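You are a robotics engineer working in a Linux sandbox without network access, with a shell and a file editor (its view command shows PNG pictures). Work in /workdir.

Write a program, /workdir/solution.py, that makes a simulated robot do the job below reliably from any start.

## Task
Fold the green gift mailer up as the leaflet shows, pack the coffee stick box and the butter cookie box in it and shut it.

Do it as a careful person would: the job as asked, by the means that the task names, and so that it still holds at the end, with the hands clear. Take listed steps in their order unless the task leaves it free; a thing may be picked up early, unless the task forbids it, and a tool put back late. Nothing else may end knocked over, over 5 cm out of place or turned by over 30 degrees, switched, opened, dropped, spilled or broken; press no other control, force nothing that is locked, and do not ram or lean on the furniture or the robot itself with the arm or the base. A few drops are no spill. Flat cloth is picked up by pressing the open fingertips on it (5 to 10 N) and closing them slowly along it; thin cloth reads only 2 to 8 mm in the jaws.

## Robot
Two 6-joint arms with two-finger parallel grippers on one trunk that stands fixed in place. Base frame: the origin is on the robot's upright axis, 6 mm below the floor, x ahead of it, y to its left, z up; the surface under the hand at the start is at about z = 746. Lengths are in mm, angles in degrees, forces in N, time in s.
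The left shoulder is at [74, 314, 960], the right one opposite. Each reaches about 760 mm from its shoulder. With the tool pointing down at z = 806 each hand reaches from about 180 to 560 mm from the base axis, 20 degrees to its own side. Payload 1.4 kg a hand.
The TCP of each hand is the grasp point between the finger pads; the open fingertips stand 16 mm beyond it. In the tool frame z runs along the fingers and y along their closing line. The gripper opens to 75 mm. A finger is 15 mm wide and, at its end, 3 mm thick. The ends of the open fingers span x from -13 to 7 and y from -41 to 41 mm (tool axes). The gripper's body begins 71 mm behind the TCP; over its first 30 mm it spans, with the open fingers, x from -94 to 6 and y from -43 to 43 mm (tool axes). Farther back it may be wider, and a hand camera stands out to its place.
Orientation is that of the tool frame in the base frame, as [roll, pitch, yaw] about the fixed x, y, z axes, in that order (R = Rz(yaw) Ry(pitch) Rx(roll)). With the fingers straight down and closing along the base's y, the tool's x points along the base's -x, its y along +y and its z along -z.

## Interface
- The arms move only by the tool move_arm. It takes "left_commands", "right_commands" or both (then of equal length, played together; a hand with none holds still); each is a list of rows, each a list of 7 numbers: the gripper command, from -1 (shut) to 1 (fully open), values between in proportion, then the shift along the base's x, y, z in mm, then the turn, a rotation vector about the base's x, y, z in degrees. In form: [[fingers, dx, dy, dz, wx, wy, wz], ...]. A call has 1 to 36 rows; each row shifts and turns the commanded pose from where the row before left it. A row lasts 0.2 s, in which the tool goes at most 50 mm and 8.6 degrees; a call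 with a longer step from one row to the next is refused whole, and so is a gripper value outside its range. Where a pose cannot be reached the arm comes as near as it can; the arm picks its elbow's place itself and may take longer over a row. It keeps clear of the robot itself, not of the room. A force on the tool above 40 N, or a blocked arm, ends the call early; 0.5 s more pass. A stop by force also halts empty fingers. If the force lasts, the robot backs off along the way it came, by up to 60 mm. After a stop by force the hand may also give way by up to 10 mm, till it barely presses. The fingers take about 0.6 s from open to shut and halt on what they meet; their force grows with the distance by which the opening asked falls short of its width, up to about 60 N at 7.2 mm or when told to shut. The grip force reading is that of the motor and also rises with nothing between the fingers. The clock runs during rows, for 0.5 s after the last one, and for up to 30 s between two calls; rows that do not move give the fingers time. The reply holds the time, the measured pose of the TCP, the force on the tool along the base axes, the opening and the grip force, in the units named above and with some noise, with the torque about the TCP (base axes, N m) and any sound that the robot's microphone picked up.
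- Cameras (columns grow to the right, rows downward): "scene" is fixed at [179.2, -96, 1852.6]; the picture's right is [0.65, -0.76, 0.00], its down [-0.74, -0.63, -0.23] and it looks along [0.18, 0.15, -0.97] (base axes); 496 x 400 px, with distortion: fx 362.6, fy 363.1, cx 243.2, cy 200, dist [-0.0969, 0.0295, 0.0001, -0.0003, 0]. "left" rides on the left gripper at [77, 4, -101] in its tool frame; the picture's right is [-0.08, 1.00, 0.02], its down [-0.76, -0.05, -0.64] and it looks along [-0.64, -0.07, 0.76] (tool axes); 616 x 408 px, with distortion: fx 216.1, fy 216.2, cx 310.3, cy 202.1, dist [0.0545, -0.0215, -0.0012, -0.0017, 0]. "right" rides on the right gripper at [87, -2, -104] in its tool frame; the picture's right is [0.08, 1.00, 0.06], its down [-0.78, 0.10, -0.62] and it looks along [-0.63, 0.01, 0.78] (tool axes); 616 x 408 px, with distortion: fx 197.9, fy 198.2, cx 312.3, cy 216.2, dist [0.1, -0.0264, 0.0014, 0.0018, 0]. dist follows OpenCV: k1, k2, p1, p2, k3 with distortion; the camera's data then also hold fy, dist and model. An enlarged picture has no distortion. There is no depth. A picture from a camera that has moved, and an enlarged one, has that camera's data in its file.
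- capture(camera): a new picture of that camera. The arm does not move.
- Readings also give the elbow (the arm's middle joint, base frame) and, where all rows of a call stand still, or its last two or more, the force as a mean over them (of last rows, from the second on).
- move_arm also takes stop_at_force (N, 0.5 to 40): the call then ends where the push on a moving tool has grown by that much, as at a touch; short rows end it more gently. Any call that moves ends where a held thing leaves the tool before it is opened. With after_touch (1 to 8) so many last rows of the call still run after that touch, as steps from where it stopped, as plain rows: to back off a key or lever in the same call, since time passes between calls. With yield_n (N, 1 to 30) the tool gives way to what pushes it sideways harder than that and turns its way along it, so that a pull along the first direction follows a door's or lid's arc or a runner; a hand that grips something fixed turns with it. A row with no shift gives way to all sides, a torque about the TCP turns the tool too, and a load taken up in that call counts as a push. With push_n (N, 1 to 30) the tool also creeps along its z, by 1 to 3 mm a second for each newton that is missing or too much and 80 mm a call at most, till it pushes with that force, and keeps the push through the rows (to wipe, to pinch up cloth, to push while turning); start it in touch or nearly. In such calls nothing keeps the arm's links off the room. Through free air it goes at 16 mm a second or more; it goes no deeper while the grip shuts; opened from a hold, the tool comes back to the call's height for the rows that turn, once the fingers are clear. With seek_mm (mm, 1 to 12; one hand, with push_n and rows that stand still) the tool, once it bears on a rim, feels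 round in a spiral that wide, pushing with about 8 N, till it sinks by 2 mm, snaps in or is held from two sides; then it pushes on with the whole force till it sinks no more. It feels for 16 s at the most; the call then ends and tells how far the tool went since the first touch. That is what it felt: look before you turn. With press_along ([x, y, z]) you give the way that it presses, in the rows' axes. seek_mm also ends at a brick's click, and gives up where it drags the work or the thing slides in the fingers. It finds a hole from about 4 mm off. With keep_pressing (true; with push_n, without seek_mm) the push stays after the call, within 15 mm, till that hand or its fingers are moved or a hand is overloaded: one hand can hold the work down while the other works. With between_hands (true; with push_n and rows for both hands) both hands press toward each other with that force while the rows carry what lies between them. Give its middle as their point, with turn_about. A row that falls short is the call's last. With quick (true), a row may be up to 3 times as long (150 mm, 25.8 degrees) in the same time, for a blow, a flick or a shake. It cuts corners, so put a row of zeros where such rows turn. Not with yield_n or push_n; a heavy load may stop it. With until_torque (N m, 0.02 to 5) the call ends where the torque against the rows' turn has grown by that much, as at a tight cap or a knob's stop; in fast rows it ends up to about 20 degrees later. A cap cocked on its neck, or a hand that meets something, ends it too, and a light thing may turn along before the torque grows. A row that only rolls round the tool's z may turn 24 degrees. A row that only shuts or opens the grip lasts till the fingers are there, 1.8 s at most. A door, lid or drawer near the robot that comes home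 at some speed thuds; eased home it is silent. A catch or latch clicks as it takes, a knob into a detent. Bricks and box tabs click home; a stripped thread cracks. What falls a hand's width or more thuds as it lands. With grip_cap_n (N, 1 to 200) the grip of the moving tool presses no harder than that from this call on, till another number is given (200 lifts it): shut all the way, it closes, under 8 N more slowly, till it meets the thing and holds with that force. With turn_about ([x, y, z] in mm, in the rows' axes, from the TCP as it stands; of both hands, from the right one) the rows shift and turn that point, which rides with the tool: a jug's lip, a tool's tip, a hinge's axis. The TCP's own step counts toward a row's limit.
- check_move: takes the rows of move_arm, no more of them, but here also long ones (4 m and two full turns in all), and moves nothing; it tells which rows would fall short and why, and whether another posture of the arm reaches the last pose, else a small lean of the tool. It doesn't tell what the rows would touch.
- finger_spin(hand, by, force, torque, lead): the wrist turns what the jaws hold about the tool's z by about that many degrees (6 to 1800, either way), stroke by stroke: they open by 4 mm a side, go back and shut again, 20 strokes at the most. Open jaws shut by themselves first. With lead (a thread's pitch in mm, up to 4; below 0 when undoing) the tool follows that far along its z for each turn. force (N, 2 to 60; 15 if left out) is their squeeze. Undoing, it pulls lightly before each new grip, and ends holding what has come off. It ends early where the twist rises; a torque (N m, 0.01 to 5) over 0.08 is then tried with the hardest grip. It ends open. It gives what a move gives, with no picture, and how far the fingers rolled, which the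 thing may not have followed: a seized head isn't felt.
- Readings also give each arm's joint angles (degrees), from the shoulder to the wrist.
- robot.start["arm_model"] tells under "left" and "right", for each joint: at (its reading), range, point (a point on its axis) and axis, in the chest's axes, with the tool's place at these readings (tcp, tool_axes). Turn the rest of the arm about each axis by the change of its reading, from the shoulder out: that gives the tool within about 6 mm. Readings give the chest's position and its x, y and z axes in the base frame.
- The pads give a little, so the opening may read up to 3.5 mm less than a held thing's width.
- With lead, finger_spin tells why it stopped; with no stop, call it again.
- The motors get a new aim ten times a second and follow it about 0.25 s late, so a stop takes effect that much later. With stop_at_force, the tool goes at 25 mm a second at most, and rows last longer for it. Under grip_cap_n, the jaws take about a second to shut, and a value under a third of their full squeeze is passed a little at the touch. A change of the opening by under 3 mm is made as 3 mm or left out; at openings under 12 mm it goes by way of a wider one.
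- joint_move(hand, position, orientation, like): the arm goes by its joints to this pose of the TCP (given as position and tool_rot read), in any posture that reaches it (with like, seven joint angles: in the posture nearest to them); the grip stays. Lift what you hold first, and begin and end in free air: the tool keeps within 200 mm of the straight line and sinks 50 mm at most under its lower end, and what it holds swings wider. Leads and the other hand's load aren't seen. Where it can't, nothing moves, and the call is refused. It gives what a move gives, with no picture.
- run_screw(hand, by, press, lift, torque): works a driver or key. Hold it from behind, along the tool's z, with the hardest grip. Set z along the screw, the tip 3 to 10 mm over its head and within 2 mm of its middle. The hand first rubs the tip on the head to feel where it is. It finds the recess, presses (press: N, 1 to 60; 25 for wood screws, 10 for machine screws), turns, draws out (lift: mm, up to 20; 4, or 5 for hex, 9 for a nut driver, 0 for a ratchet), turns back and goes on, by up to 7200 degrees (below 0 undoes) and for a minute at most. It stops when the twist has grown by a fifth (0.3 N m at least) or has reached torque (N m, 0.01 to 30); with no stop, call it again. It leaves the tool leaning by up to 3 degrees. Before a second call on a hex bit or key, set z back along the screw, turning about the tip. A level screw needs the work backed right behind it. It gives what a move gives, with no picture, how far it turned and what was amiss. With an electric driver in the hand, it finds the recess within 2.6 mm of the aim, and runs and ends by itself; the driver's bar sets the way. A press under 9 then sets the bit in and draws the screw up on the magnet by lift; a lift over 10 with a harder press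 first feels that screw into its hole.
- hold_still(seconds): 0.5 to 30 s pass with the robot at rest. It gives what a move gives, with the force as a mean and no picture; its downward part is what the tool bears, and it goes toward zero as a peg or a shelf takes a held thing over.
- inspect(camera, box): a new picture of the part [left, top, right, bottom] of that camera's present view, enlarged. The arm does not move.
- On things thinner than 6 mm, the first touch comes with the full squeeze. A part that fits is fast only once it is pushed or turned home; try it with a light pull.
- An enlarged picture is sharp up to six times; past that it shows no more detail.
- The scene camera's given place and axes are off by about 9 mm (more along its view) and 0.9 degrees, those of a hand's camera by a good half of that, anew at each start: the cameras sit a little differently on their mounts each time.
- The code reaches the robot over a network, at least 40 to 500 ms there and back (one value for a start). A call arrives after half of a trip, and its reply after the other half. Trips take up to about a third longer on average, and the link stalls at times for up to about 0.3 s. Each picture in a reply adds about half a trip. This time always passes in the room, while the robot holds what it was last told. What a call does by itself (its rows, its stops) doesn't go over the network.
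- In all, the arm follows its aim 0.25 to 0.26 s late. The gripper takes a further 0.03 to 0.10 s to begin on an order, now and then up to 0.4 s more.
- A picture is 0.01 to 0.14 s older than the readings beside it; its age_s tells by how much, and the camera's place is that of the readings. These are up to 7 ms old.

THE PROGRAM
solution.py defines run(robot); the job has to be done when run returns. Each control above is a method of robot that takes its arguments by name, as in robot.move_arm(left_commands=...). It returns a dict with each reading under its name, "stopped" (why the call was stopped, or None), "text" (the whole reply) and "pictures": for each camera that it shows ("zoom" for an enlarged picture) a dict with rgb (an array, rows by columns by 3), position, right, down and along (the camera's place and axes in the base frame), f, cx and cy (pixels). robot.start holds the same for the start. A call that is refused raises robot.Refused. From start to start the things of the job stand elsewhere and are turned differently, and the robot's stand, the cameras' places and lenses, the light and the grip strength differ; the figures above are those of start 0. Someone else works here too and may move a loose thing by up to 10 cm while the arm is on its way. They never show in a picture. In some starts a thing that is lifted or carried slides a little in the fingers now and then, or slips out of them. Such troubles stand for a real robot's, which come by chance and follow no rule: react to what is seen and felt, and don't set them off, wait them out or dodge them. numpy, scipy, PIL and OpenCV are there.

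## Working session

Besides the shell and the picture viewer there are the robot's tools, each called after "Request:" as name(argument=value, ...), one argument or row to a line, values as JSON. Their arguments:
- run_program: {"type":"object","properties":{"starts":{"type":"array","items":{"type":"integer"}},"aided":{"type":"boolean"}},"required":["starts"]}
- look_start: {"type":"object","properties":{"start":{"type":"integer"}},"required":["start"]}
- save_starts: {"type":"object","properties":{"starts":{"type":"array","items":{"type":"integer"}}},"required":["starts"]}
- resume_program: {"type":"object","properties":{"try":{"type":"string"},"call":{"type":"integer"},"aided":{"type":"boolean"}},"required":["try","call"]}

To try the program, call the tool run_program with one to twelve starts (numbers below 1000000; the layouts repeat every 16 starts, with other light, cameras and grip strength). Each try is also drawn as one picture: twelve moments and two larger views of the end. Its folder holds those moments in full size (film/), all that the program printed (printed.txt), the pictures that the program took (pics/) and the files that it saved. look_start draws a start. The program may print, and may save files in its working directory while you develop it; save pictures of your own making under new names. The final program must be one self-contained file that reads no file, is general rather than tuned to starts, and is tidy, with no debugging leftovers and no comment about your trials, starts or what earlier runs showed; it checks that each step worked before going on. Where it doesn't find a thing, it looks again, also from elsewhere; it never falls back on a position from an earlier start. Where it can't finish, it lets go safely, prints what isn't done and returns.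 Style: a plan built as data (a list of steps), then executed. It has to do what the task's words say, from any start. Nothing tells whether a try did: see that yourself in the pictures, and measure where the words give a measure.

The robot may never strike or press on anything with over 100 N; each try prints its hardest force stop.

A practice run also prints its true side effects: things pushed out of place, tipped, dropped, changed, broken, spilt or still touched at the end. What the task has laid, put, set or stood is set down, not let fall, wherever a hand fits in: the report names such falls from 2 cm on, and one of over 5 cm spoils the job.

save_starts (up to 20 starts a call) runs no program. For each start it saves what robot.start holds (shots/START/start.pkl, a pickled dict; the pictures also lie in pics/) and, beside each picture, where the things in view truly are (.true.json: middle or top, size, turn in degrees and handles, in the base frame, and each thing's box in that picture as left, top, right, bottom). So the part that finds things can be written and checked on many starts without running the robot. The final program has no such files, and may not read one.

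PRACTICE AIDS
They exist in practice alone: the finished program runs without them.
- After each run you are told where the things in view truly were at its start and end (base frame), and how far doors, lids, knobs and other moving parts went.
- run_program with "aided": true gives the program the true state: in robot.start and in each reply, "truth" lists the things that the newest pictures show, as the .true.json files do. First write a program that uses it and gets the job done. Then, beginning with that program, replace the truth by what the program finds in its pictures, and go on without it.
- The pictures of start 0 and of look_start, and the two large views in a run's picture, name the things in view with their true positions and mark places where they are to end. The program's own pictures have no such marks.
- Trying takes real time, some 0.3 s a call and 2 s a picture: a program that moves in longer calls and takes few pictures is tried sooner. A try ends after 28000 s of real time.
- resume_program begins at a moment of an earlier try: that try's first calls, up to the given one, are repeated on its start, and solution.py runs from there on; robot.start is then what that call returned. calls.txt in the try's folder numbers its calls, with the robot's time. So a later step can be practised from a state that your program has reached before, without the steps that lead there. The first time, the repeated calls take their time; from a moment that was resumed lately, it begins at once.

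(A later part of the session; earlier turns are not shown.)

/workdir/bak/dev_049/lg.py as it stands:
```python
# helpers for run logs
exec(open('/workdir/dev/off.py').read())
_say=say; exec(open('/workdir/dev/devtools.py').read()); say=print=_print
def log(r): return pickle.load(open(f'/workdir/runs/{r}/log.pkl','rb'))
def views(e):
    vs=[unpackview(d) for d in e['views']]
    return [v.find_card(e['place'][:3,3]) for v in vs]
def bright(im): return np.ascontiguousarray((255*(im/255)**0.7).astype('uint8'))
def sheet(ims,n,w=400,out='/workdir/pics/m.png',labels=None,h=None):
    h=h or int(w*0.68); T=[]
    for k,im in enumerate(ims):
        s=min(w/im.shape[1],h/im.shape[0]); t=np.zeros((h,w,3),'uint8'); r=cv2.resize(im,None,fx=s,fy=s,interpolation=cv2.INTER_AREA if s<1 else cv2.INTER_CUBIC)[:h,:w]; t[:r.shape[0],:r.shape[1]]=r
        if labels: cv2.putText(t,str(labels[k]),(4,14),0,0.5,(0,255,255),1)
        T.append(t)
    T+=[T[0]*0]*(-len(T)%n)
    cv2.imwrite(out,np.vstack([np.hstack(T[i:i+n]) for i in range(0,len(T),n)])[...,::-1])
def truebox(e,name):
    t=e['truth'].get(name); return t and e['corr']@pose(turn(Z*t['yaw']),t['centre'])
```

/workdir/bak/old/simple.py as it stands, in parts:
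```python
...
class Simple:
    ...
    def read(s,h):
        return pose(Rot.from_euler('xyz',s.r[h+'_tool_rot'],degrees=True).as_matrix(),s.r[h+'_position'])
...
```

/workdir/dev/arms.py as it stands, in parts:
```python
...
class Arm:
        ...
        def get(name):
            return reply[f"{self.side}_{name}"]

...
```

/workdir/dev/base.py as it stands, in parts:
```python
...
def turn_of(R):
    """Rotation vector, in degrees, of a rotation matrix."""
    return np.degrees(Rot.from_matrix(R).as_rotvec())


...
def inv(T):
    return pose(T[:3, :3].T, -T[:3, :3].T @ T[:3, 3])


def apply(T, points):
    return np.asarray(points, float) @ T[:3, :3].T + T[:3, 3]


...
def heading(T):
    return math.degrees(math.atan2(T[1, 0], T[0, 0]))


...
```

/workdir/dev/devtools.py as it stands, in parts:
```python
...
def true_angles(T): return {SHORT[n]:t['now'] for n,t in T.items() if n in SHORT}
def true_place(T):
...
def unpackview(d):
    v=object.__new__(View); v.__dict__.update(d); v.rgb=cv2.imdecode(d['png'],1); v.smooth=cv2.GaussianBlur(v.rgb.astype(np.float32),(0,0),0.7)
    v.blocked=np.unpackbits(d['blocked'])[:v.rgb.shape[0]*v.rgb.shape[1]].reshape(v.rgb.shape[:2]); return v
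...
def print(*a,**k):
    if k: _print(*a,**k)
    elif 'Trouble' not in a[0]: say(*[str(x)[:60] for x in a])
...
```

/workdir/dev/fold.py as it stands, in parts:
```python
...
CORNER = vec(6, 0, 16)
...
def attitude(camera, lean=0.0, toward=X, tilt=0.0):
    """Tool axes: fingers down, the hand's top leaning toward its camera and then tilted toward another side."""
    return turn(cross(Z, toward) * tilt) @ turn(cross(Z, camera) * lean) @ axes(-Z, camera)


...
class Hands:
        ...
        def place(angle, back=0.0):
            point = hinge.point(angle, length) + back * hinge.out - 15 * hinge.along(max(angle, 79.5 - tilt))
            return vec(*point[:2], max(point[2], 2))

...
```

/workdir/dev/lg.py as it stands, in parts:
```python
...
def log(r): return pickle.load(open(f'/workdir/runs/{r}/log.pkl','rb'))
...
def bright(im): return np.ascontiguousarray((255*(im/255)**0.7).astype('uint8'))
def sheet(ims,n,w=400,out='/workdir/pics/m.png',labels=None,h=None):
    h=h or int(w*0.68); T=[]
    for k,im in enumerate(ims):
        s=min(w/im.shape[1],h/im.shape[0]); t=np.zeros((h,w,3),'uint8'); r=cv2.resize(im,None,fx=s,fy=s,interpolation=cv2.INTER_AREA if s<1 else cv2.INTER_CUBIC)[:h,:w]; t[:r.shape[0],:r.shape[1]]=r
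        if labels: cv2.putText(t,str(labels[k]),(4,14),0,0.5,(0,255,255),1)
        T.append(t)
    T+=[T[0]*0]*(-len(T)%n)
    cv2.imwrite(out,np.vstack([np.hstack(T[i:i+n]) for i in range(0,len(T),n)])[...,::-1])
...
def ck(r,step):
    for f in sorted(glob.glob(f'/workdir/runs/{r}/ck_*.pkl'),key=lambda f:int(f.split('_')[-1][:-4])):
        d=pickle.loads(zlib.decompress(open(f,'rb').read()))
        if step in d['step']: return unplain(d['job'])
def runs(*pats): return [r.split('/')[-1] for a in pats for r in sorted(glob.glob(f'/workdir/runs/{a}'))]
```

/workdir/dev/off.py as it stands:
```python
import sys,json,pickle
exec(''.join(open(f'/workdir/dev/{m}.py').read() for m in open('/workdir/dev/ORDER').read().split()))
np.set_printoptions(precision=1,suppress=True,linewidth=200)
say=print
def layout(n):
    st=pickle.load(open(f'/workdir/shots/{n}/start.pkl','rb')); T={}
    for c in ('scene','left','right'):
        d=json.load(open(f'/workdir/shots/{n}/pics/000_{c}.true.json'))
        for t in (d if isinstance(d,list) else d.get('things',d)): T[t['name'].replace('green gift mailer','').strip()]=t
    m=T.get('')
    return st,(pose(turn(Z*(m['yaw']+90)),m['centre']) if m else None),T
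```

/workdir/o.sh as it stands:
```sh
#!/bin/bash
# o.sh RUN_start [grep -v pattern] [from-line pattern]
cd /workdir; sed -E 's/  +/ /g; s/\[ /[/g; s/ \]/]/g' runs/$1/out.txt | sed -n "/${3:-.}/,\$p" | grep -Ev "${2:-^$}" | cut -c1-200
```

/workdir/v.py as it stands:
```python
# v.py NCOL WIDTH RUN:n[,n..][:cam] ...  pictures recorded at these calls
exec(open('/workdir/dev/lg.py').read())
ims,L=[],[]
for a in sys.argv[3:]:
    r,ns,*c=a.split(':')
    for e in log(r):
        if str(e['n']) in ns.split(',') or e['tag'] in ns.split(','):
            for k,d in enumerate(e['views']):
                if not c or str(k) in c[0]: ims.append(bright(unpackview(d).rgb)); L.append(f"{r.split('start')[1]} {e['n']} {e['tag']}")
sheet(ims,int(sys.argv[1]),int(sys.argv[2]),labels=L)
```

```bash
cd /workdir && ./o.sh 050_start49 'cal |^$|NOTE None' 'lift the edge of the front' | cut -c1-150 | awk '/fol /{n++; if(n<14||n>40)print; next}{print}' | head -110
```

```text
[270] STEP 13 lift the edge of the front wall try 1 time 432.2 real 371
[280] PRY 62.6 0 (13, 17, 14) 6.3 -5.8
[287] LOOK 0.88 moved [-1.6 0.4 0.1] err [0.4 0. 0. -0.1] front 1/nan
[288] STEP 13 lift the edge of the front wall try 2 time 461.9 real 397
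[298] PRY 62.6 1 (13, 17, 14) 5.38 -4.82
[305] LOOK 0.88 moved [-1. -0.4 -0.] err [0.7 -0.3 0. -0.1] front 0/nan
[306] STEP 13 lift the edge of the front wall try 3 time 491.6 real 423
[314] PRY 62.6 0 (13, 17, 14) 6.79 -6.11
[321] LOOK 0.88 moved [-2.2 0.1 -0.2] err [0.4 -0.3 0. -0.3] front 0/nan
[322] STEP 13 lift the edge of the front wall try 4 time 519.2 real 449
[332] PRY 62.6 0 (10, 15, 9) 5.69 -6.21
[339] LOOK 0.88 moved [-0.3 0.3 0.] err [0.8 0.2 0. -0.1] front 0/nan
[340] STEP 13 lift the edge of the front wall try 5 time 547.5 real 473
[350] PRY 62.6 0 (10, 15, 6) 9.19 -4.61
[357] LOOK 0.87 moved [-1.1 -0.3 0.] err [1.3 -0. 0. -0.] front 1/nan
[358] STEP 13 lift the edge of the front wall try 6 time 575.5 real 497
[366] PRY 62.6 1 (10, 15, 6) 5.68 -7.32
[373] LOOK 0.88 moved [-0.5 -0. 0.1] err [-0.1 0.3 0. -0.] front 7/nan
[374] STEP 13 lift the edge of the front wall try 7 time 601.5 real 521
[383] PRY 62.6 7 (13, 17, 6) 3.27 -3.73
[390] LOOK 0.89 moved [1.4 0.3 0.1] err [0.6 0.3 0. -0.1] front 18/nan
[391] STEP 14 fold the front wall up try 1 time 628.0 real 546
[400] fol [-108.8 -28. 3.8] [-4.9 -0.7 -2.4] 0.5 0.0
[401] fol [-102.3 -28. 18.5] [-6.2 -1.1 -5.2] 1.67 0.0
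[402] fol [-102.3 -28. 18.5] [-5.2 -1.1 -3.8] 2.43 0.0
[403] fol [-102.3 -28. 18.5] [-4.7 -1.1 -3.3] 3.02 0.0
[404] fol [-92.3 -28. 31.] [-5.4 -1.3 -3.8] 4.23 0.0
[405] fol [-92.3 -28. 31.] [-4.4 -1.8 -3.] 4.79 0.0
[406] fol [-79.4 -28. 40.5] [8.6 -1.1 3.9] 5.93 0.0
[407] fol [-66.4 -28. 46.] [13.6 -0.9 3.8] 5.9 0.0
[408] fol [-54.3 -28. 47.6] [9.7 -1.2 1.6] 5.39 0.0
[409] fol [-42.2 -28. 46.1] [7.6 -1.3 0.4] 5.11 0.0
[410] fol [-30.9 -28. 41.6] [6.1 -1.1 -0.4] 4.81 0.0
[411] fol [-21. -28. 34.4] [2.5 -0.9 0.6] 4.42 0.0
[412] fol [-13.4 -28. 24.9] [-10.9 1.4 1.6] 4.73 0.0
[418] PEEK over moved [-0.1 -0.9 0. 0.1] tilt 0 front=136 Lfe=-3 Rfe=-3
[430] LOOK 0.73 moved [0.8 -0.8 0.2] err [0.1 0.1 0. -0.1] front 89/80 Lfe 2/-1 Rfe 11/-1
[431] STEP 15 fold the left front ear in try 1 time 688.8 real 623
[440] pinched 2.0
[455] LOOK 0.77 moved [-8.1 -4.9 -3.8] err [0.1 -0.6 0. -0.2] front 90/nan Lfe 97/90 Rfe 11/-1!
[456] STEP 16 fold the right front ear in try 1 time 733.9 real 683
[464] pinched 0.0
[464] TROUBLE the right hand missed the right front ear
[467] PEEK trouble moved [-2.1 0. 0. -0.6] tilt 0 front=68 Lfe=90 Rfe=-2
[474] LOOK 0.82 moved [-3.5 0.3 -1.1] err [-0. 0.3 0. -0.2] front 71/68 Lfe 97/90! Rfe -3/-2
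[475] STEP 16 fold the right front ear in try 2 time 764.3 real 711
[485] pinched 2.2
[500] LOOK 0.83 moved [-1.1 3.2 1.3] err [0.2 -0.2 0. -0.2] front 74/72 Lfe 97/90! Rfe 38/40
[501] STEP 16 fold the right front ear in try 3 time 810.1 real 768
[509] pinched 2.0
[524] LOOK 0.83 moved [-6.3 3.4 2.9] err [0.2 0.6 0. -0.1] front 76/74 Lfe 97/90! Rfe 91/91
[525] STEP 17 fold the left back ear in try 1 time 851.4 real 820
[549] PEEK over moved [-0.2 -0.5 0. 0.1] tilt 0 Lfe=90 Lbe=172
[561] LOOK 0.86 moved [0. -0.4 -0.1] err [0.2 -0.1 0. -0.2] Lfe 96/90! Lbe 102/102
[562] STEP 18 fold the right back ear in try 1 time 906.5 real 883
[589] PEEK over moved [0. -0.4 0. 0.2] tilt 0 Lfe=90 Rbe=172
[601] LOOK 0.88 moved [0.6 -0.1 0.1] err [0.6 0.4 0. -0.1] Lfe 96/90! Rbe 101/102
[602] STEP 19 straighten the blank try 1 time 964.9 real 949
[606] LOOK 0.89 moved [-0.1 0.1 0.] err [0.6 0.5 0. -0.1] Lfe 96/90!
[606] off [25.8 -10.6 1.3]
[625] LOOK 0.88 moved [-8.5 3.7 -0.4] err [0.3 0.1 0. -0.2] Lfe 96/90!
[625] off [8.5 -3.7 0.4]
[626] STEP 19 straighten the blank try 2 time 998.4 real 985
[630] LOOK 0.89 moved [-0.2 0.2 -0.] err [0.1 0.3 0. -0.2] Lfe 96/90!
[630] off [8.6 -3.9 0.4]
[646] LOOK 0.88 moved [-5.3 2.7 -0.2] err [0.4 0.1 0. -0.1] Lfe 96/90!
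[646] off [5.3 -2.7 0.2]
[647] STEP 20 raise and lock the left side wall try 1 time 1027.8 real 1014
[656] pinched 2.0
[663] LOOK 0.8 moved [1.1 1.5 0.] err [1.3 1.6 0. -0.] back 26/26 lid 1/0
[671] pinched 2.2
[680] LOOK 0.81 moved [-0. -2.3 0.3] err [0.4 -0.9 0. -0.1] back 59/59 lid 1/0 Lfe 95/90!
[690] pinched 2.2
[699] LOOK 0.78 moved [0.2 1.3 -0.] err [0.6 0.8 0. -0.1] back 86/87 lid 1/0
[709] PEEK rocked moved [1.4 -2.8 10. 0.5] tilt 6 Router=6
[712] fol [-15. 195.1 33.3] [3.8 4. -0.6] 0.53 0.0
[714] fol [-15. 180.3 56.6] [2.9 2.8 2.9] 1.15 0.0
[715] fol [-15. 163.8 73.1] [1.3 -1. 5.4] 1.38 13.8
[716] fol [-15. 144.9 86.2] [0.6 0.3 2.8] 1.14 45.4
[717] fol [-15. 123.9 94.2] [0.1 -0.5 4.6] 1.35 74.2
[718] fol [-15. 102.2 96.7] [-0.4 -0.3 3.5] 1.68 74.2
[719] fol [-15. 81.2 94.1] [-2.8 1.8 -0.9] 2.42 74.2
[720] fol [-15. 62.4 86.7] [-2.6 7.9 -4.4] 2.86 74.2
[721] fol [-15. 52.5 81.1] [-2.5 11. -6.9] 2.8 65.9
[722] fol [-15. 44.6 77.9] [-1.5 10.4 -5.3] 2.01 51.2
[723] fol [-15. 42. 69.1] [-0.3 8.2 0.4] 1.5 51.2
[724] fol [-15. 41.3 58.9] [0.4 4.6 5.4] 1.73 48.1
[725] fol [-15. 43.5 47.3] [1.8 0.5 6.] 2.93 45.1
[726] fol [-15. 43.5 47.3] [1.1 1.2 2.8] 4.23 45.1
[727] fol [-15. 48.7 36.5] [-1.8 -2.9 -0.3] 5.04 40.2
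[728] fol [-15. 56.7 27.3] [-2. -3.4 2.1] 5.15 32.2
[730] PEEK curled moved [-1.5 -5.2 0. 1.9] tilt 0 Lfe=89 Lbe=93 Louter=89 Ltop=50 Linner=99
[732] seat 20 4 60 2 9.0 [-14.6 80.4 26.8]
[733] seat 10 0 60 2 8.3 [-12.9 81.8 26.9]
[734] seat 10 0 15 8 9.6 [-13.9 81. 26.5]
[736] seat 10 0 15 16 9.5 [-15.4 80. 25.4]
[737] seat 10 0 11 18 9.8 [-15.8 80.1 23.]
[739] seat 10 0 60 2 8.2 [-12.5 82. 24.3]
[740] seat 10 0 15 8 9.0 [-13.6 81.6 23.6]
[742] seat 10 0 15 16 8.9 [-15.2 81. 22.4]
[743] seat 10 0 11 18 9.1 [-15.7 80.9 21.7]
[745] seat 10 -2 60 2 8.2 [-13.6 80.4 23.1]
[746] seat 10 -2 15 8 8.6 [-14.6 80.3 22.9]
[748] seat 10 -2 15 16 8.6 [-15.7 80.4 21.6]
[749] seat 10 -2 11 18 8.9 [-15.5 81. 19.8]
[751] seat 10 2 60 2 8.4 [-12.2 82. 21.8]
[752] seat 10 2 15 8 9.0 [-13.1 81.5 20.7]
[754] seat 10 2 15 16 9.0 [-15.1 81.2 19.8]
[755] seat 10 2 11 18 9.4 [-15.7 81.2 18.9]
[755] TROUBLE the tabs of the left side wall did not click
```

```bash
cd /workdir && python3 v.py 3 520 050_start52:628 050_start62:626 050_start62:632:1 050_start49:curled
```

```text
(no output)
```

View /workdir/pics/m.png

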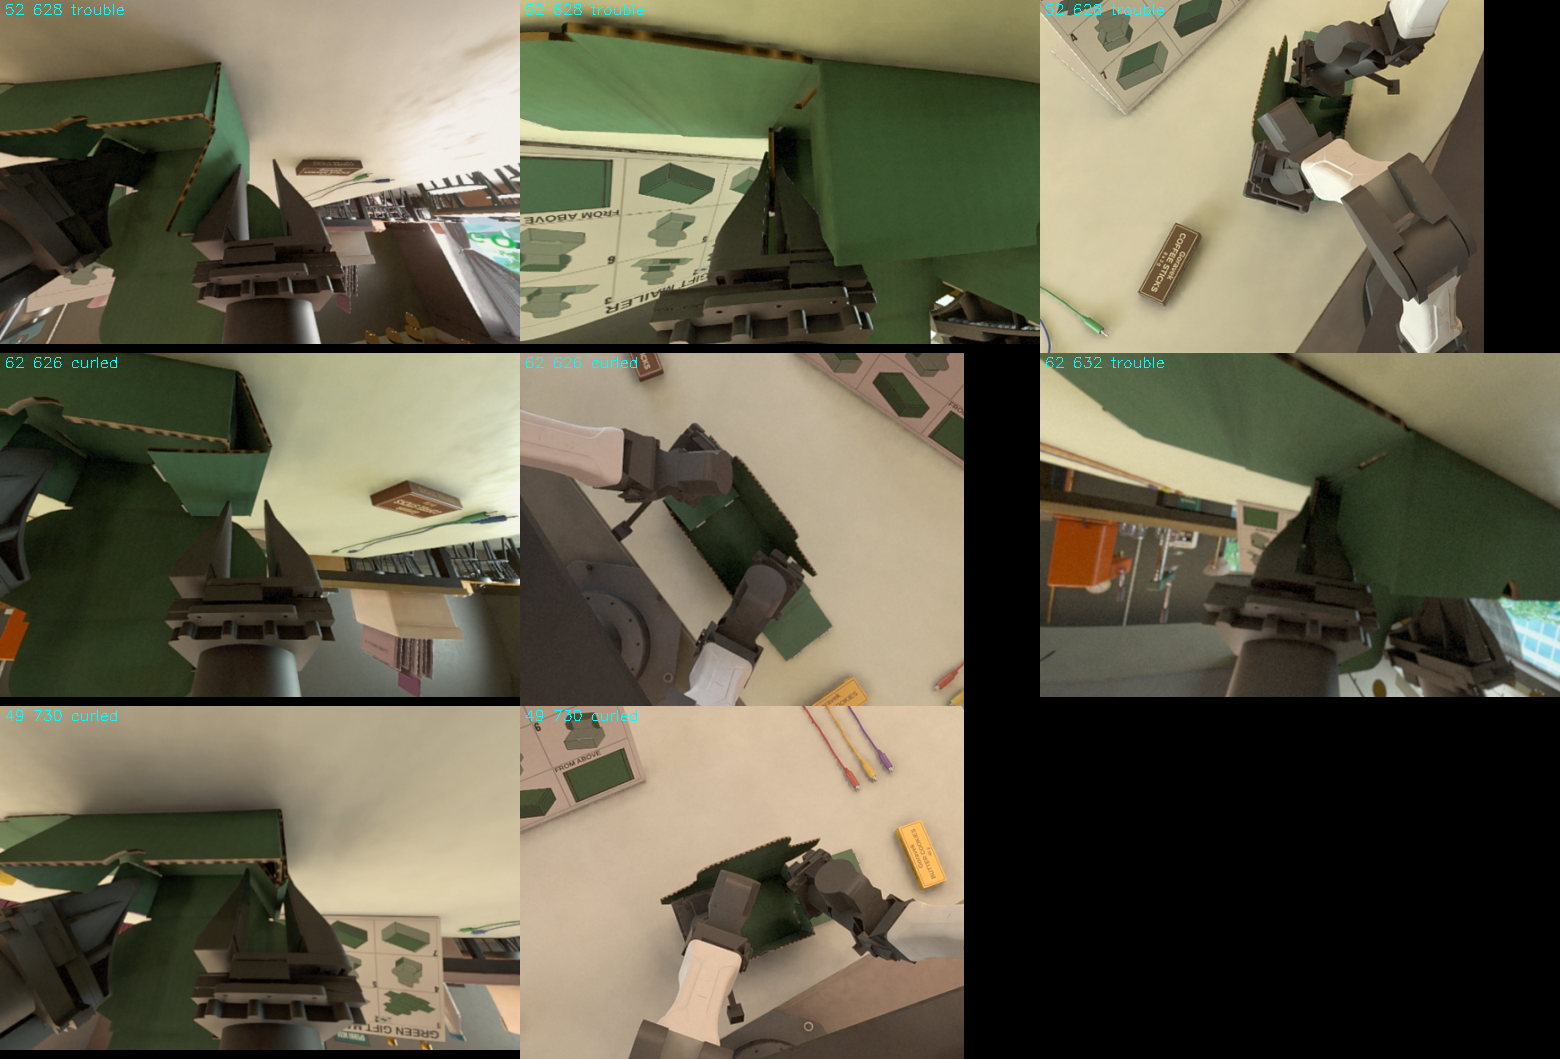

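```bash
cd /workdir && cat > /tmp/f1.py <<'E'
exec(open('/workdir/dev/lg.py').read())
import re
for r in runs(*sys.argv[1:]):
    txt=open(f'/workdir/runs/{r}/out.txt').read()
    st=[(int(a),b) for a,b in re.findall(r'\[(\d+)\] STEP \d+ (.*?) try',txt)]
    def step(n): return [b for a,b in st if a<n][-1]
    out=[]; last=None
    for e in log(r):
        s=step(e['n'])
        if ('front wall up' in s or 'front ear' in s or 'left side' in s or 'back ear in' in s):
            A=true_angles(e['truth']); est=e['more'][1]['front'] if e['tag']=='look' else np.nan
            if 'front' not in A:
                # from the ear pivots
                t=e['truth'].get('left front ear') or e['truth'].get('right front ear')
                if t and '' in e['truth'] and not e['truth'][''].get('tilt'):
                    p=apply(inv(true_place(e['truth'])),t['pivot']); A['front']=math.degrees(math.atan2(p[2],-54-p[0]))
            k=''.join(w[0] for w in s.split()[2:])
            x=f"{e['tag'][0]}{est:.0f}/{A.get('front',np.nan):.0f}".replace('nan','')
            if (k,x)!=last and len(x)>2: out.append((k+':' if not last or k!=last[0] else '')+x); last=(k,x)
    seats=len(re.findall('seat',txt.split('left side wall try 1')[-1].split('STEP')[0]))
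    if out: print(r[2:3]+r[9:],*out[:14],'| seats',seats,'OK' if 'right side wall try 1' in txt and 'left side wall try 2' not in txt else 'FAIL')
E
python3 /tmp/f1.py '048*' '049*' '050*'
```

```text
90 fwu:o/158 l89/90 lfei:l88/87 l88/88 rfei:l86/87 l86/86 lbei:o/86 l86/86 rbei:o/86 l86/86 ltlsw:l86/86 r/86 c/86 l90/88 | seats 6 OK
912 fwu:o/160 l90/93 lfei:l87/88 l87/87 rfei:l85/86 lbei:o/86 l85/86 rbei:o/86 l85/86 ltlsw:l85/86 l84/86 r/86 c/86 l90/88 | seats 8 OK
93 fwu:o/159 l87/90 lfei:l87/87 rfei:l85/86 l86/85 lbei:o/85 l86/85 rbei:o/85 l86/85 ltlsw:l86/85 l85/85 r/85 c/86 l90/86 | seats 10 FAIL
934 fwu:o/159 l88/91 lfei:l87/88 l86/87 rfei:l85/86 l85/85 lbei:o/85 l85/85 rbei:o/85 l85/85 ltlsw:l85/85 r/85 c/86 l89/88 | seats 8 OK
99 fwu:o/160 l90/93 lfei:l88/87 rfei:l87/88 lbei:o/88 l87/88 rbei:o/88 l87/88 ltlsw:l87/88 r/88 c/88 l90/88 | seats 8 OK
049 fwu:o/136 l89/80 lfei:l90/80 rfei:t/68 l71/68 l74/72 l76/74 lbei:o/74 l76/74 rbei:o/74 l76/74 ltlsw:l76/74 r/74 c/74 | seats 17 FAIL
052 fwu:o/156 l86/88 lfei:l85/86 l84/85 rfei:l83/84 l83/83 lbei:o/83 l84/83 rbei:o/83 l83/83 ltlsw:l83/83 r/83 l83/83 t/83 | seats 0 FAIL
053 fwu:o/158 l89/92 lfei:l84/87 l84/84 rfei:l81/84 l83/83 lbei:o/83 l83/83 rbei:o/83 l83/83 ltlsw:l83/83 r/83 c/85 l88/88 | seats 4 OK
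054 fwu:o/160 l91/91 lfei:l87/87 l86/86 rfei:l86/86 lbei:o/86 l86/86 rbei:o/86 l87/86 ltlsw:l87/86 l86/86 r/86 c/87 l90/88 | seats 6 OK
055 fwu:o/159 l89/92 lfei:l87/88 rfei:l86/86 lbei:o/86 l86/86 rbei:o/86 l86/86 ltlsw:l86/86 r/86 c/86 l90/87 | seats 12 OK
059 fwu:o/44 l47/44 o/159 l90/93 lfei:l87/88 rfei:l86/87 l87/86 lbei:o/86 l87/86 rbei:o/86 l87/86 ltlsw:l87/86 l86/86 r/86 | seats 7 OK
062 fwu:o/158 l90/93 lfei:l87/88 l87/87 rfei:l86/86 l86/85 lbei:o/85 l86/85 rbei:o/85 l86/85 ltlsw:l86/85 r/85 c/85 t/87 | seats 2 FAIL
```

```bash
cd /workdir && for r in runs/049* runs/050*; do r=$(basename $r); echo -n "$r: "; ./o.sh $r | grep -E "PEEK curled" | sed -E 's/.*moved (\[[^]]*\]).*(.outer.*inner=[0-9]*).*/\1 \2/' | tr '\n' ';'; echo; done; python3 v.py 3 520 050_start49:418,430 050_start59:over:0 && python3 - <<'E'
import cv2
im=cv2.imread('/workdir/pics/m.png'); cv2.imwrite('/workdir/pics/m.png',im[:706])
E
```

```text
049_start0: [-4.9 -6.5 0. 4.9] Louter=90 Ltop=99 Linner=54;[-0.5 4.5 0. 0.3] Router=90 Rtop=99 Rinner=44;
049_start11: 
049_start12: [2.5 -7.5 0. 1.9] Louter=90 Ltop=98 Linner=46;[0. 0.3 0. -0.4] Router=90 Rtop=99 Rinner=45;
049_start2: 
049_start3: [1.4 -5.5 0. 1.8] Louter=90 Ltop=98 Linner=44;
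049_start34: [-2.2 -5.2 0. 2.] Louter=90 Ltop=98 Linner=48;[1.4 2.4 0. 0.5] Router=90 Rtop=99 Rinner=48;
049_start4: 
049_start9: [1.6 -2.7 0. 1.1] Louter=90 Ltop=99 Linner=48;[1.6 1.1 0. 0.5] Router=90 Rtop=99 Rinner=43;
050_start49: [-1.5 -5.2 0. 1.9] Louter=89 Ltop=50 Linner=99;
050_start52: 
050_start53: [1.3 -4.1 0. 1.2] Louter=90 Ltop=95 Linner=50;[1.1 3. 0. 0.3] Router=90 Rtop=99 Rinner=47;
050_start54: [10.9 -7.5 0. -2.9] Louter=90 Ltop=99 Linner=48;[2.8 1.2 0. -0.2] Router=90 Rtop=99 Rinner=48;
050_start55: [1.2 -4.5 0. 0.2] Louter=90 Ltop=99 Linner=43;[1.7 2. 0. 0.1] Router=90 Rtop=99 Rinner=46;
050_start56: 
050_start58: 
050_start59: [1.5 -6.7 0. 4.] Louter=90 Ltop=99 Linner=49;[-0.8 2.3 0. -0.1] Router=90 Rtop=99 Rinner=45;
050_start61: 
050_start62: [11.4 -18.9 0. -0.7] Louter=71 Ltop=96 Linner=8;
050_start63: 
```

View /workdir/pics/m.png

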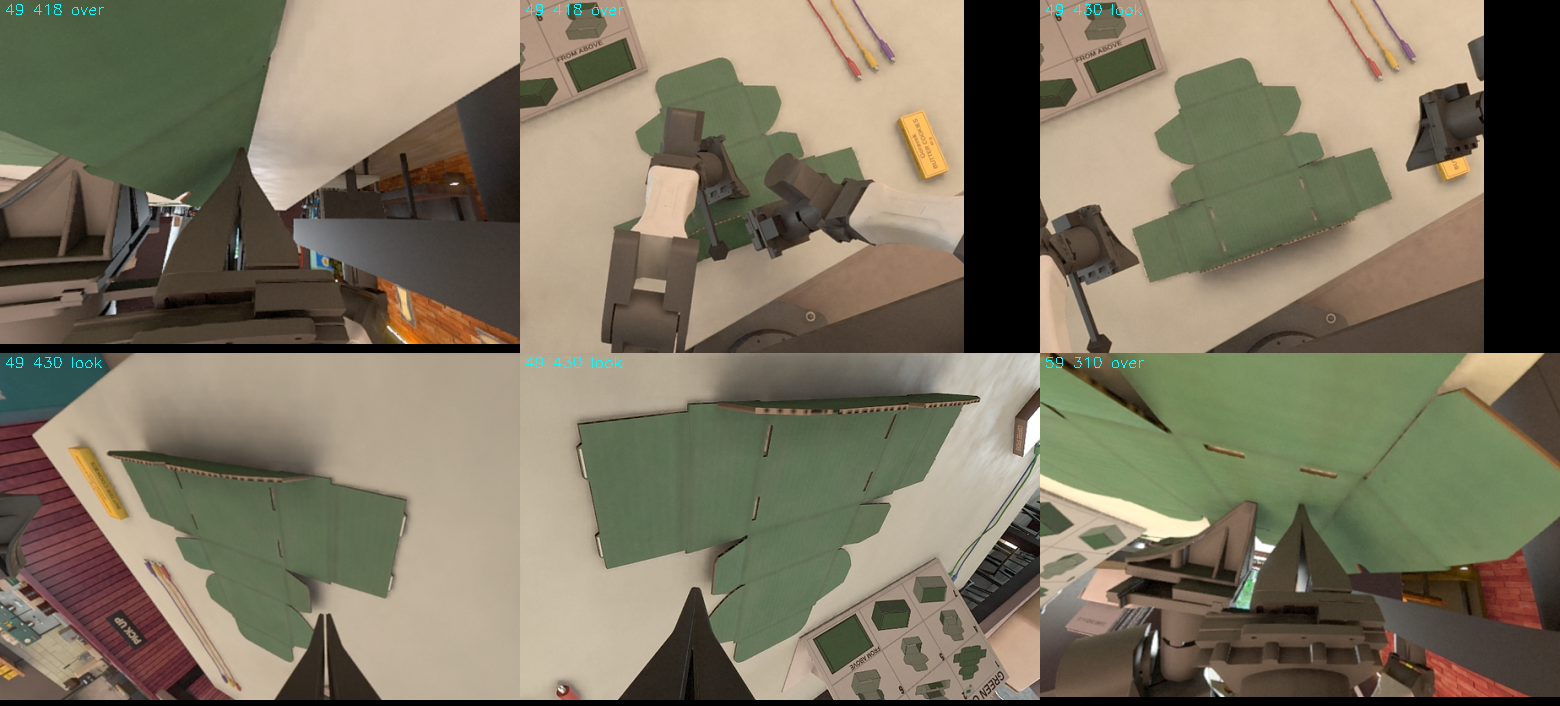

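```bash
cd /workdir && cat > /tmp/f2.py <<'E'
import re,sys,glob
pat=sys.argv[1]; ax=[int(c) for c in sys.argv[2]]
for f in sorted(sum([glob.glob(f'/workdir/runs/{a}/out.txt') for a in sys.argv[3:]],[])):
    for part in re.split(r'STEP \d+ ',open(f).read()):
        if pat in part.split('\n')[0]:
            out=[]
            for m in re.finditer(r'fol \[(.*?)\] \[(.*?)\] (\S+)',part):
                e=[float(x) for x in m[2].split()]; out.append(','.join(f'{e[k]:.0f}' for k in ax)+f':{float(m[3]):.1f}')
            if out: print(f.split('/')[-2][2:3]+f.split('/')[-2][9:],*out)
E
python3 /tmp/f2.py 'front wall up' 02 '049*' '050*'; echo; python3 /tmp/f2.py 'left side wall try 1' 012 '049*' '050*'
```

```text
90 -6,-1:0.5 -9,-3:1.5 -8,-2:2.2 -8,-1:2.8 -11,-3:4.0 -9,0:4.8 -8,1:5.3 -7,4:6.1 21,10:6.8 20,9:5.7 14,8:4.6 13,7:3.9 10,8:3.2 5,14:3.7 7,11:6.7 9,9:8.8 6,15:10.7
912 -6,-2:0.5 -8,-5:1.7 -7,-3:2.5 -7,-3:3.1 -9,-4:4.4 -8,-2:5.1 -14,-4:6.1 17,9:6.8 18,8:6.0 14,6:5.0 11,6:4.1 8,4:3.5 3,9:3.5 5,8:5.6 2,14:7.6 5,10:10.7
93 -5,1:0.5 -8,-5:1.3 -6,-4:2.1 -6,-3:2.7 -6,-2:3.8 -5,-1:4.3 7,6:5.4 11,5:5.4 8,4:5.1 7,2:5.0 6,2:5.0 4,3:5.0 -1,8:5.4 1,6:7.6 -2,12:9.7
934 -5,0:0.5 -7,-3:1.4 -7,-2:2.0 -10,-3:3.3 -9,-3:4.2 -7,-1:4.9 -8,1:6.1 15,9:6.8 16,8:6.1 12,6:5.2 10,5:4.5 8,6:4.0 4,10:4.3 5,8:6.5 3,14:8.7
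99 -5,-1:0.5 -7,-4:1.5 -7,-3:2.2 -6,-2:2.9 -7,-2:4.0 -5,-1:4.6 9,6:5.7 12,4:5.6 9,2:5.3 7,1:5.0 5,1:4.8 3,1:4.8 -0,6:5.2 -3,12:7.7
049 -5,-2:0.5 -6,-5:1.7 -5,-4:2.4 -5,-3:3.0 -5,-4:4.2 -4,-3:4.8 9,4:5.9 14,4:5.9 10,2:5.4 8,0:5.1 6,-0:4.8 2,1:4.4 -11,2:4.7 -11,-0:6.9 -31,-4:9.2
052 -7,-2:0.5 -9,-4:1.7 -9,-4:2.5 -8,-3:3.3 -8,-0:4.6 -8,-0:5.2 -9,1:6.1 14,9:6.8 16,7:6.2 13,5:5.3 11,4:4.5 7,5:3.8 -2,8:4.1 0,6:6.3 -3,12:8.6
053 -6,0:0.5 -8,-3:1.4 -8,-2:2.1 -7,-2:2.7 -10,-2:4.0 -8,-1:4.7 -8,-1:5.3 -5,3:6.1 19,10:6.8 15,8:5.6 12,6:4.6 8,6:3.9 7,6:3.7 -0,9:4.3 0,8:6.7 2,6:8.6 -2,12:10.7
054 -6,-2:0.5 -9,-6:1.7 -8,-4:2.7 -7,-2:3.5 -8,-2:4.9 -3,3:6.1 21,8:6.8 18,7:5.6 14,5:4.5 11,5:3.6 6,4:2.9 1,9:3.4 2,7:5.9 0,13:8.3
055 -4,-1:0.5 -7,-5:1.4 -7,-4:2.1 -6,-2:2.7 -8,-3:3.9 -6,-1:4.4 10,8:5.5 16,7:5.3 12,5:4.7 10,4:4.2 8,4:3.8 6,4:3.6 2,10:4.0 4,7:6.2 1,14:8.2
059 -4,5:0.5 -7,0:0.8 -13,-4:1.8 -11,-1:2.7 -10,-0:3.4 -13,1:4.6 -7,7:5.4 17,15:6.3 42,28:5.5 15,11:2.3 9,8:1.9 7,5:2.6 1,-1:3.3 -5,-8:4.0
059 -6,-0:0.5 -6,0:1.6 3,4:2.6 6,4:3.0 4,3:3.2 3,3:3.6 6,2:4.0 5,0:4.0 2,4:3.9 -1,9:5.1 1,7:7.5 -2,12:10.0
062 -5,-1:0.5 -9,-5:1.5 -8,-4:2.3 -7,-2:3.0 -8,-1:4.2 -5,2:4.8 11,9:5.7 14,7:5.4 11,5:4.9 8,4:4.6 8,4:4.4 6,4:4.2 2,10:4.7 3,8:7.3 1,14:9.7

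90 4,3,3:0.7 3,4,-0:0.4 3,4,-0:1.0 3,1,3:1.7 2,-1,3:1.9 1,-0,3:1.8 -0,-1,1:2.1 -2,2,-2:2.3 -2,9,-6:2.6 -1,12,-7:2.2 1,11,-6:1.4 2,6,1:0.7 3,4,6:1.1 3,3,6:2.3 3,1,12:3.6 2,0,3:6.2 -1,-2,-2:7.0
912 4,3,1:0.7 3,5,-2:0.8 3,4,0:1.7 3,-1,3:2.3 2,-1,2:2.2 1,-0,3:2.2 -1,2,-2:2.6 -4,5,-8:3.4 -2,13,-11:2.1 -0,13,-10:0.7 4,6,-4:-0.5 5,6,1:-0.7 6,3,2:-0.4 7,1,6:0.2 8,-2,4:1.6 8,-5,4:2.7
93 4,4,-0:0.7 3,4,-2:1.1 2,-0,1:1.9 2,-2,2:2.0 0,-0,1:1.7 1,-1,2:1.9 0,1,0:2.0 -3,2,-6:2.5 -2,8,-8:1.6 -2,9,-7:0.6 1,3,-3:-0.4 2,2,-1:-0.7 3,1,2:-0.6 4,-1,5:-0.0 4,-3,4:1.2 6,-5,5:2.4
934 0,3,-1:0.7 1,3,-1:1.2 2,0,0:1.8 1,-2,3:2.1 -0,-1,1:1.8 -0,-1,3:1.9 -0,0,-1:2.1 -2,2,-4:2.3 0,8,-6:1.7 1,10,-6:1.0 3,6,-3:0.2 4,4,-1:-0.1 4,2,4:-0.1 4,2,4:1.1 4,-4,3:2.5 5,-3,3:3.6
99 -0,2,-0:0.7 -1,3,-3:1.0 0,-1,0:1.9 0,-2,1:2.0 -0,-1,-0:1.8 -2,-2,2:1.9 -3,1,-2:1.8 -5,4,-5:2.0 -4,9,-7:1.8 -4,11,-8:1.1 1,3,-4:-0.1 2,2,2:-0.6 3,0,2:-0.1 3,-1,3:0.5 3,-3,4:1.3 2,-4,1:2.6
049 4,3,3:0.7 4,4,-1:0.5 3,3,3:1.1 1,-1,5:1.4 1,0,3:1.1 0,-0,5:1.4 -0,-0,4:1.7 -3,2,-1:2.4 -3,8,-4:2.9 -2,11,-7:2.8 -2,10,-5:2.0 -0,8,0:1.5 0,5,5:1.7 2,0,6:2.9 1,1,3:4.2 -2,-3,-0:5.0 -2,-3,2:5.2
052 2,4,2:0.7 1,5,1:0.5 2,4,3:1.0 0,1,3:1.4 -1,0,4:1.6 -2,-0,4:1.7 -3,-1,2:2.0 -4,1,0:2.2 -5,8,-6:3.0 -7,14,-10:2.2 -6,13,-9:0.1 -6,13,-0:-0.7 -6,13,10:-0.6 -6,14,9:2.3 -6,14,9:5.0 5,9,20:6.6 13,3,27:6.8
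053 1,2,-0:0.7 2,3,-3:1.0 2,-1,-0:1.9 1,-4,2:2.0 -0,-2,0:1.5 -1,-0,1:1.3 -2,-1,-2:1.5 -2,0,-2:1.3 -1,4,-1:0.8 -0,7,-2:1.1 0,4,-3:1.0 1,1,-1:0.7 2,-0,2:0.7 3,-4,3:1.2 2,-2,0:2.2 2,-4,3:2.5
054 1,1,-1:0.7 1,1,-1:1.2 1,-2,0:1.6 1,-3,0:1.6 -0,-2,-2:1.4 -1,-1,-1:1.3 -0,-1,-2:1.2 -1,1,-4:0.8 -0,6,-4:0.1 -0,8,-6:-0.3 3,3,-2:-0.9 6,4,1:-0.7 20,14,6:-0.4 13,-5,3:1.0 11,-5,4:2.0 8,-5,2:3.3
055 2,3,-0:0.7 1,3,-1:1.1 1,1,1:1.7 1,-3,2:1.9 0,-1,-0:1.6 -0,-2,0:1.7 -0,0,-1:1.5 -0,1,-2:1.7 0,8,-4:1.7 0,11,-6:1.7 1,6,-5:1.1 2,5,-2:0.6 2,2,1:0.4 3,0,3:0.7 4,-3,5:1.5 4,-3,5:2.7
059 1,2,-1:0.7 1,1,-1:1.2 1,-2,-2:1.6 -1,-5,-1:1.8 -1,-2,-2:1.4 -1,-2,-2:1.2 -1,-2,-2:0.9 -0,-0,-1:-0.0 2,4,-1:-0.2 2,5,-4:0.0 3,3,-2:-0.4 3,1,0:-0.4 3,-2,4:-0.2 3,-3,5:0.7 4,-5,6:1.7 3,-5,2:3.0 1,-5,1:3.5
062 -0,1,-1:0.7 -1,-0,-2:1.1 -2,-2,-0:1.5 -2,-4,0:1.6 -3,-2,-1:1.2 -4,-2,-1:0.9 -3,-0,-1:0.6 -4,0,-2:0.4 -2,4,-4:0.1 -1,7,-4:-0.3 -0,8,-5:-0.6 2,4,2:-0.7 16,12,8:-0.3 16,12,8:1.0 16,13,7:2.4 27,14,14:3.8 26,14,14:6.6 31,11,24:6.8 31,5,32:7.0
```

```bash
cd /workdir && cat dev/dry.py | head -70; cat dr.sh
```

```text
# offline run of manoeuvres with perfect arms; prints the least clearances of each
exec(open('/workdir/dev/off.py').read())
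from scipy.spatial import ConvexHull, cKDTree
def surf(P,d=9):
    H=ConvexHull(P,qhull_options='QJ'); out=[]
    for a,b,c in P[H.simplices]:
        n=int(max(np.linalg.norm(a-b),np.linalg.norm(a-c),np.linalg.norm(c-b))/d)+1
        out+=[a+(b-a)*i/n+(c-a)*j/n for i in range(n+1) for j in range(n+1-i)]
    out=np.array(out); _,i=np.unique(np.round(out/4),axis=0,return_index=True); return np.vstack([P,out[i]])
def blk(xs,ys,zs): return np.array([(x,y,z) for x in xs for y in ys for z in zs],float)
_C={}
def cloud(g):
    g=int(round(g/3)*3)
    if g not in _C:
        hp=hand_pieces(g); cyl=np.array([(-44+30*cos(a),30*sin(a),z) for a in range(0,360,30) for z in(-86,-265)])
        parts=[('rail',hp[0]),('motor',cyl),('cam',blk((72,99),(-14,14),(-120,-90))),('stalk',blk((-15,85),(-6,6),(-124,-112)))]+[('fing',p) for p in hp[2:]]
        S=[surf(p) for _,p in parts]; _C[g]=(np.vstack(S),np.concatenate([[n]*len(s) for (n,_),s in zip(parts,S)]))
    return _C[g]
MIN={}
def tube(a,b,r):
    d=unit(b-a); u=unit(cross(d,(.1,.2,1))); w=cross(d,u); n=int(np.linalg.norm(b-a)/12)+2
    t=np.radians(np.arange(0,360,30))[:,None]
    return (a+(b-a)*np.linspace(0,1,n)[:,None,None]+r*(np.cos(t)*u+np.sin(t)*w)).reshape(-1,3)
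def armcloud(a,T,q):
    P,N=cloud(a.opening); _,p,D=a.chain.forward(q); o=sign(a.side)*D[4]; w=p[4]-o*((p[4]-p[3])@o)
    E=np.vstack([tube(w,w+86*o,31),tube(p[3]-D[3]*35,p[3]+D[3]*35,35),tube(p[2],p[3],35)])
    return np.vstack([apply(T,P),E]),np.r_[N,['wrist']*len(E)],np.r_[P[:,2]<-12,[True]*len(E)]
def low(k,v,info=''):
    if k not in MIN or v<MIN[k][0]: MIN[k]=(v,info)
def panel_dist(P,name,T):
    p=apply(inv(T),P); pn=PANELS[name]
    return np.hypot(np.maximum((p@pn.outward.T-pn.limit).max(1),0),np.maximum(np.abs(p[:,2])-1.5,0))
import inspect as _i
def caller():
    F=[sys._getframe(2)]
    while F[-1].f_back and len(F)<7: F.append(F[-1].f_back)
    return '/'.join([f.f_code.co_name for f in F if f.f_code.co_name not in('go','move','play','travel','g','push','whole','dry','<module>','<lambda>')][:2])
def fake_play(self,paths,most=None,**o):
    who=caller()
    for k in range(max(map(len,paths.values()))):
        for side,path in paths.items():
            a=self.arms[side]; a.station=path[min(k,len(path)-1)]
            a.sent,a.q=a.order_for(a.station,a.q); a.reading=a.chain.forward(a.q)[0]; a.opening=max(a.station.gap,FLOOR)
            miss=np.linalg.norm(twist_between(a.reading,a.aim)); tag=f'{side[0]}:{who}'
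            qs=a.chain.solve(a.sent,a.q)[0]; m=np.minimum(np.minimum(a.q,qs)-a.chain.low,a.chain.high-np.maximum(a.q,qs))
            low('joint',m.min()-miss,f'{tag} j{m.argmin()}'); low('elbow',a.q[2],tag)
            W,N,up=armcloud(a,a.reading,a.q); C=armcloud(a,a.sent,qs)[0]; low('far',JOB.place[0,3]+290-(W[:,0]-0.3*(W[:,2]-750)).max(),tag)
            for Q in (W,C): low('base',np.maximum(Q[:,0]-170,Q[:,2]-860).min(),tag)
            b=self.arms[other(side)]; Wb=armcloud(b,b.reading,b.q)[0]; Cb=apply(b.sent@inv(b.reading),Wb)
            if np.linalg.norm(a.reading[:3,3]-b.reading[:3,3])<400:
                low('hands',cKDTree(Wb).query(W,distance_upper_bound=30)[0].min(),tag); low('cmd',cKDTree(Cb).query(C,distance_upper_bound=30)[0].min(),tag)
            i=W[up,2].argmin(); low('table',W[up,2][i]-JOB.place[2,3],f'{tag} {N[up][i]}')
            F=frames(JOB.place,JOB.angles)
            for n in CREASES:
                if any(JOB.angles.get(x,0)>3 for x in ancestors(n)):
                    moving=any(x in SKIP for x in ancestors(n))
                    if moving and not who.startswith('reach'): continue
                    d=panel_dist(W,n,F[n]); low('own' if moving else 'card',d.min(),f'{tag} {N[d.argmin()]}-{n}')
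Body.play=fake_play; Body.wait=lambda s,t:None
def say(*a): pass
peek=keep=record=anchor=judge=judge_box=say
def fake_look(self,busy=None):
    free=[s for s in SIDES if s!=busy and s not in self.holding and s not in self.pinched]
    if free: self.aside(*free)
    self.angles.update(NEXT); self.unsure={}; return True
Hands.look=fake_look; Job.see_carton=lambda s,c:None; Body.view=lambda *a:None; Carton.match=lambda s,v,p:(p,1); Job.check_load=lambda s:None
def tolerant(f):
    def g(self,*a,**k):
        try: return f(self,*a,**k)
        except Trouble as e:
#!/bin/bash
# dr.sh "stages" poseA poseB ...
cd /workdir; S=$1; shift; i=0
for p in "$@"; do OMP_NUM_THREADS=1 OPENBLAS_NUM_THREADS=1 python3 dev/dry.py $p $S > /tmp/dr$i.txt 2>&1 & i=$((i+1)); done; wait
for k in $(seq 0 $((i-1))); do cat /tmp/dr$k.txt; done
```

```bash
cd /workdir && cat > /tmp/f3.py <<'E'
exec(open('/workdir/dev/lg.py').read())
ims=[]
for r in ('050_start49','050_start54','050_start55'):
    job=ck(r,'front wall up')
    e=[e for e in log(r) if e['tag']=='over'][0]
    vs=[unpackview(d) for d in e['views']]
    T=vs[0].place@inv(job.body.arms['right'].eye)
    P=inv(e['place'])@T
    R=attitude(-Y,35,-X,10)
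    print(r,'tip',apply(P,CORNER),'rot err',turn_of(P[:3,:3]@R.T),'place',e['place'][:3,3],heading(e['place']))
    ims.append(bright(vs[1].rgb))
sheet(ims,3,520,h=430)
E
python3 /tmp/f3.py; sed -n 411,419p runs/050_start49/calls.txt
```

```text
050_start49 tip [-48.5 -22.7   5.5] rot err [0.7 8.1 2.2] place [390.2   8.2 744. ] -0.7996834324564757
050_start54 tip [ -8.  -21.7  17.1] rot err [ 1.6 -0.4  0.2] place [369.4  28.2 744. ] 0.8700792064391922
050_start55 tip [ -7.1 -26.6  17.1] rot err [ 0.5 -0.1 -0.4] place [438.4  33.1 744. ] 3.2306591651510193
411 658.0 s move_arm
412 659.5 s move_arm
413 660.8 s move_arm
414 662.1 s move_arm
415 663.2 s move_arm
416 665.1 s hold_still
417 665.5 s capture
418 666.1 s inspect
419 667.6 s move_arm
```

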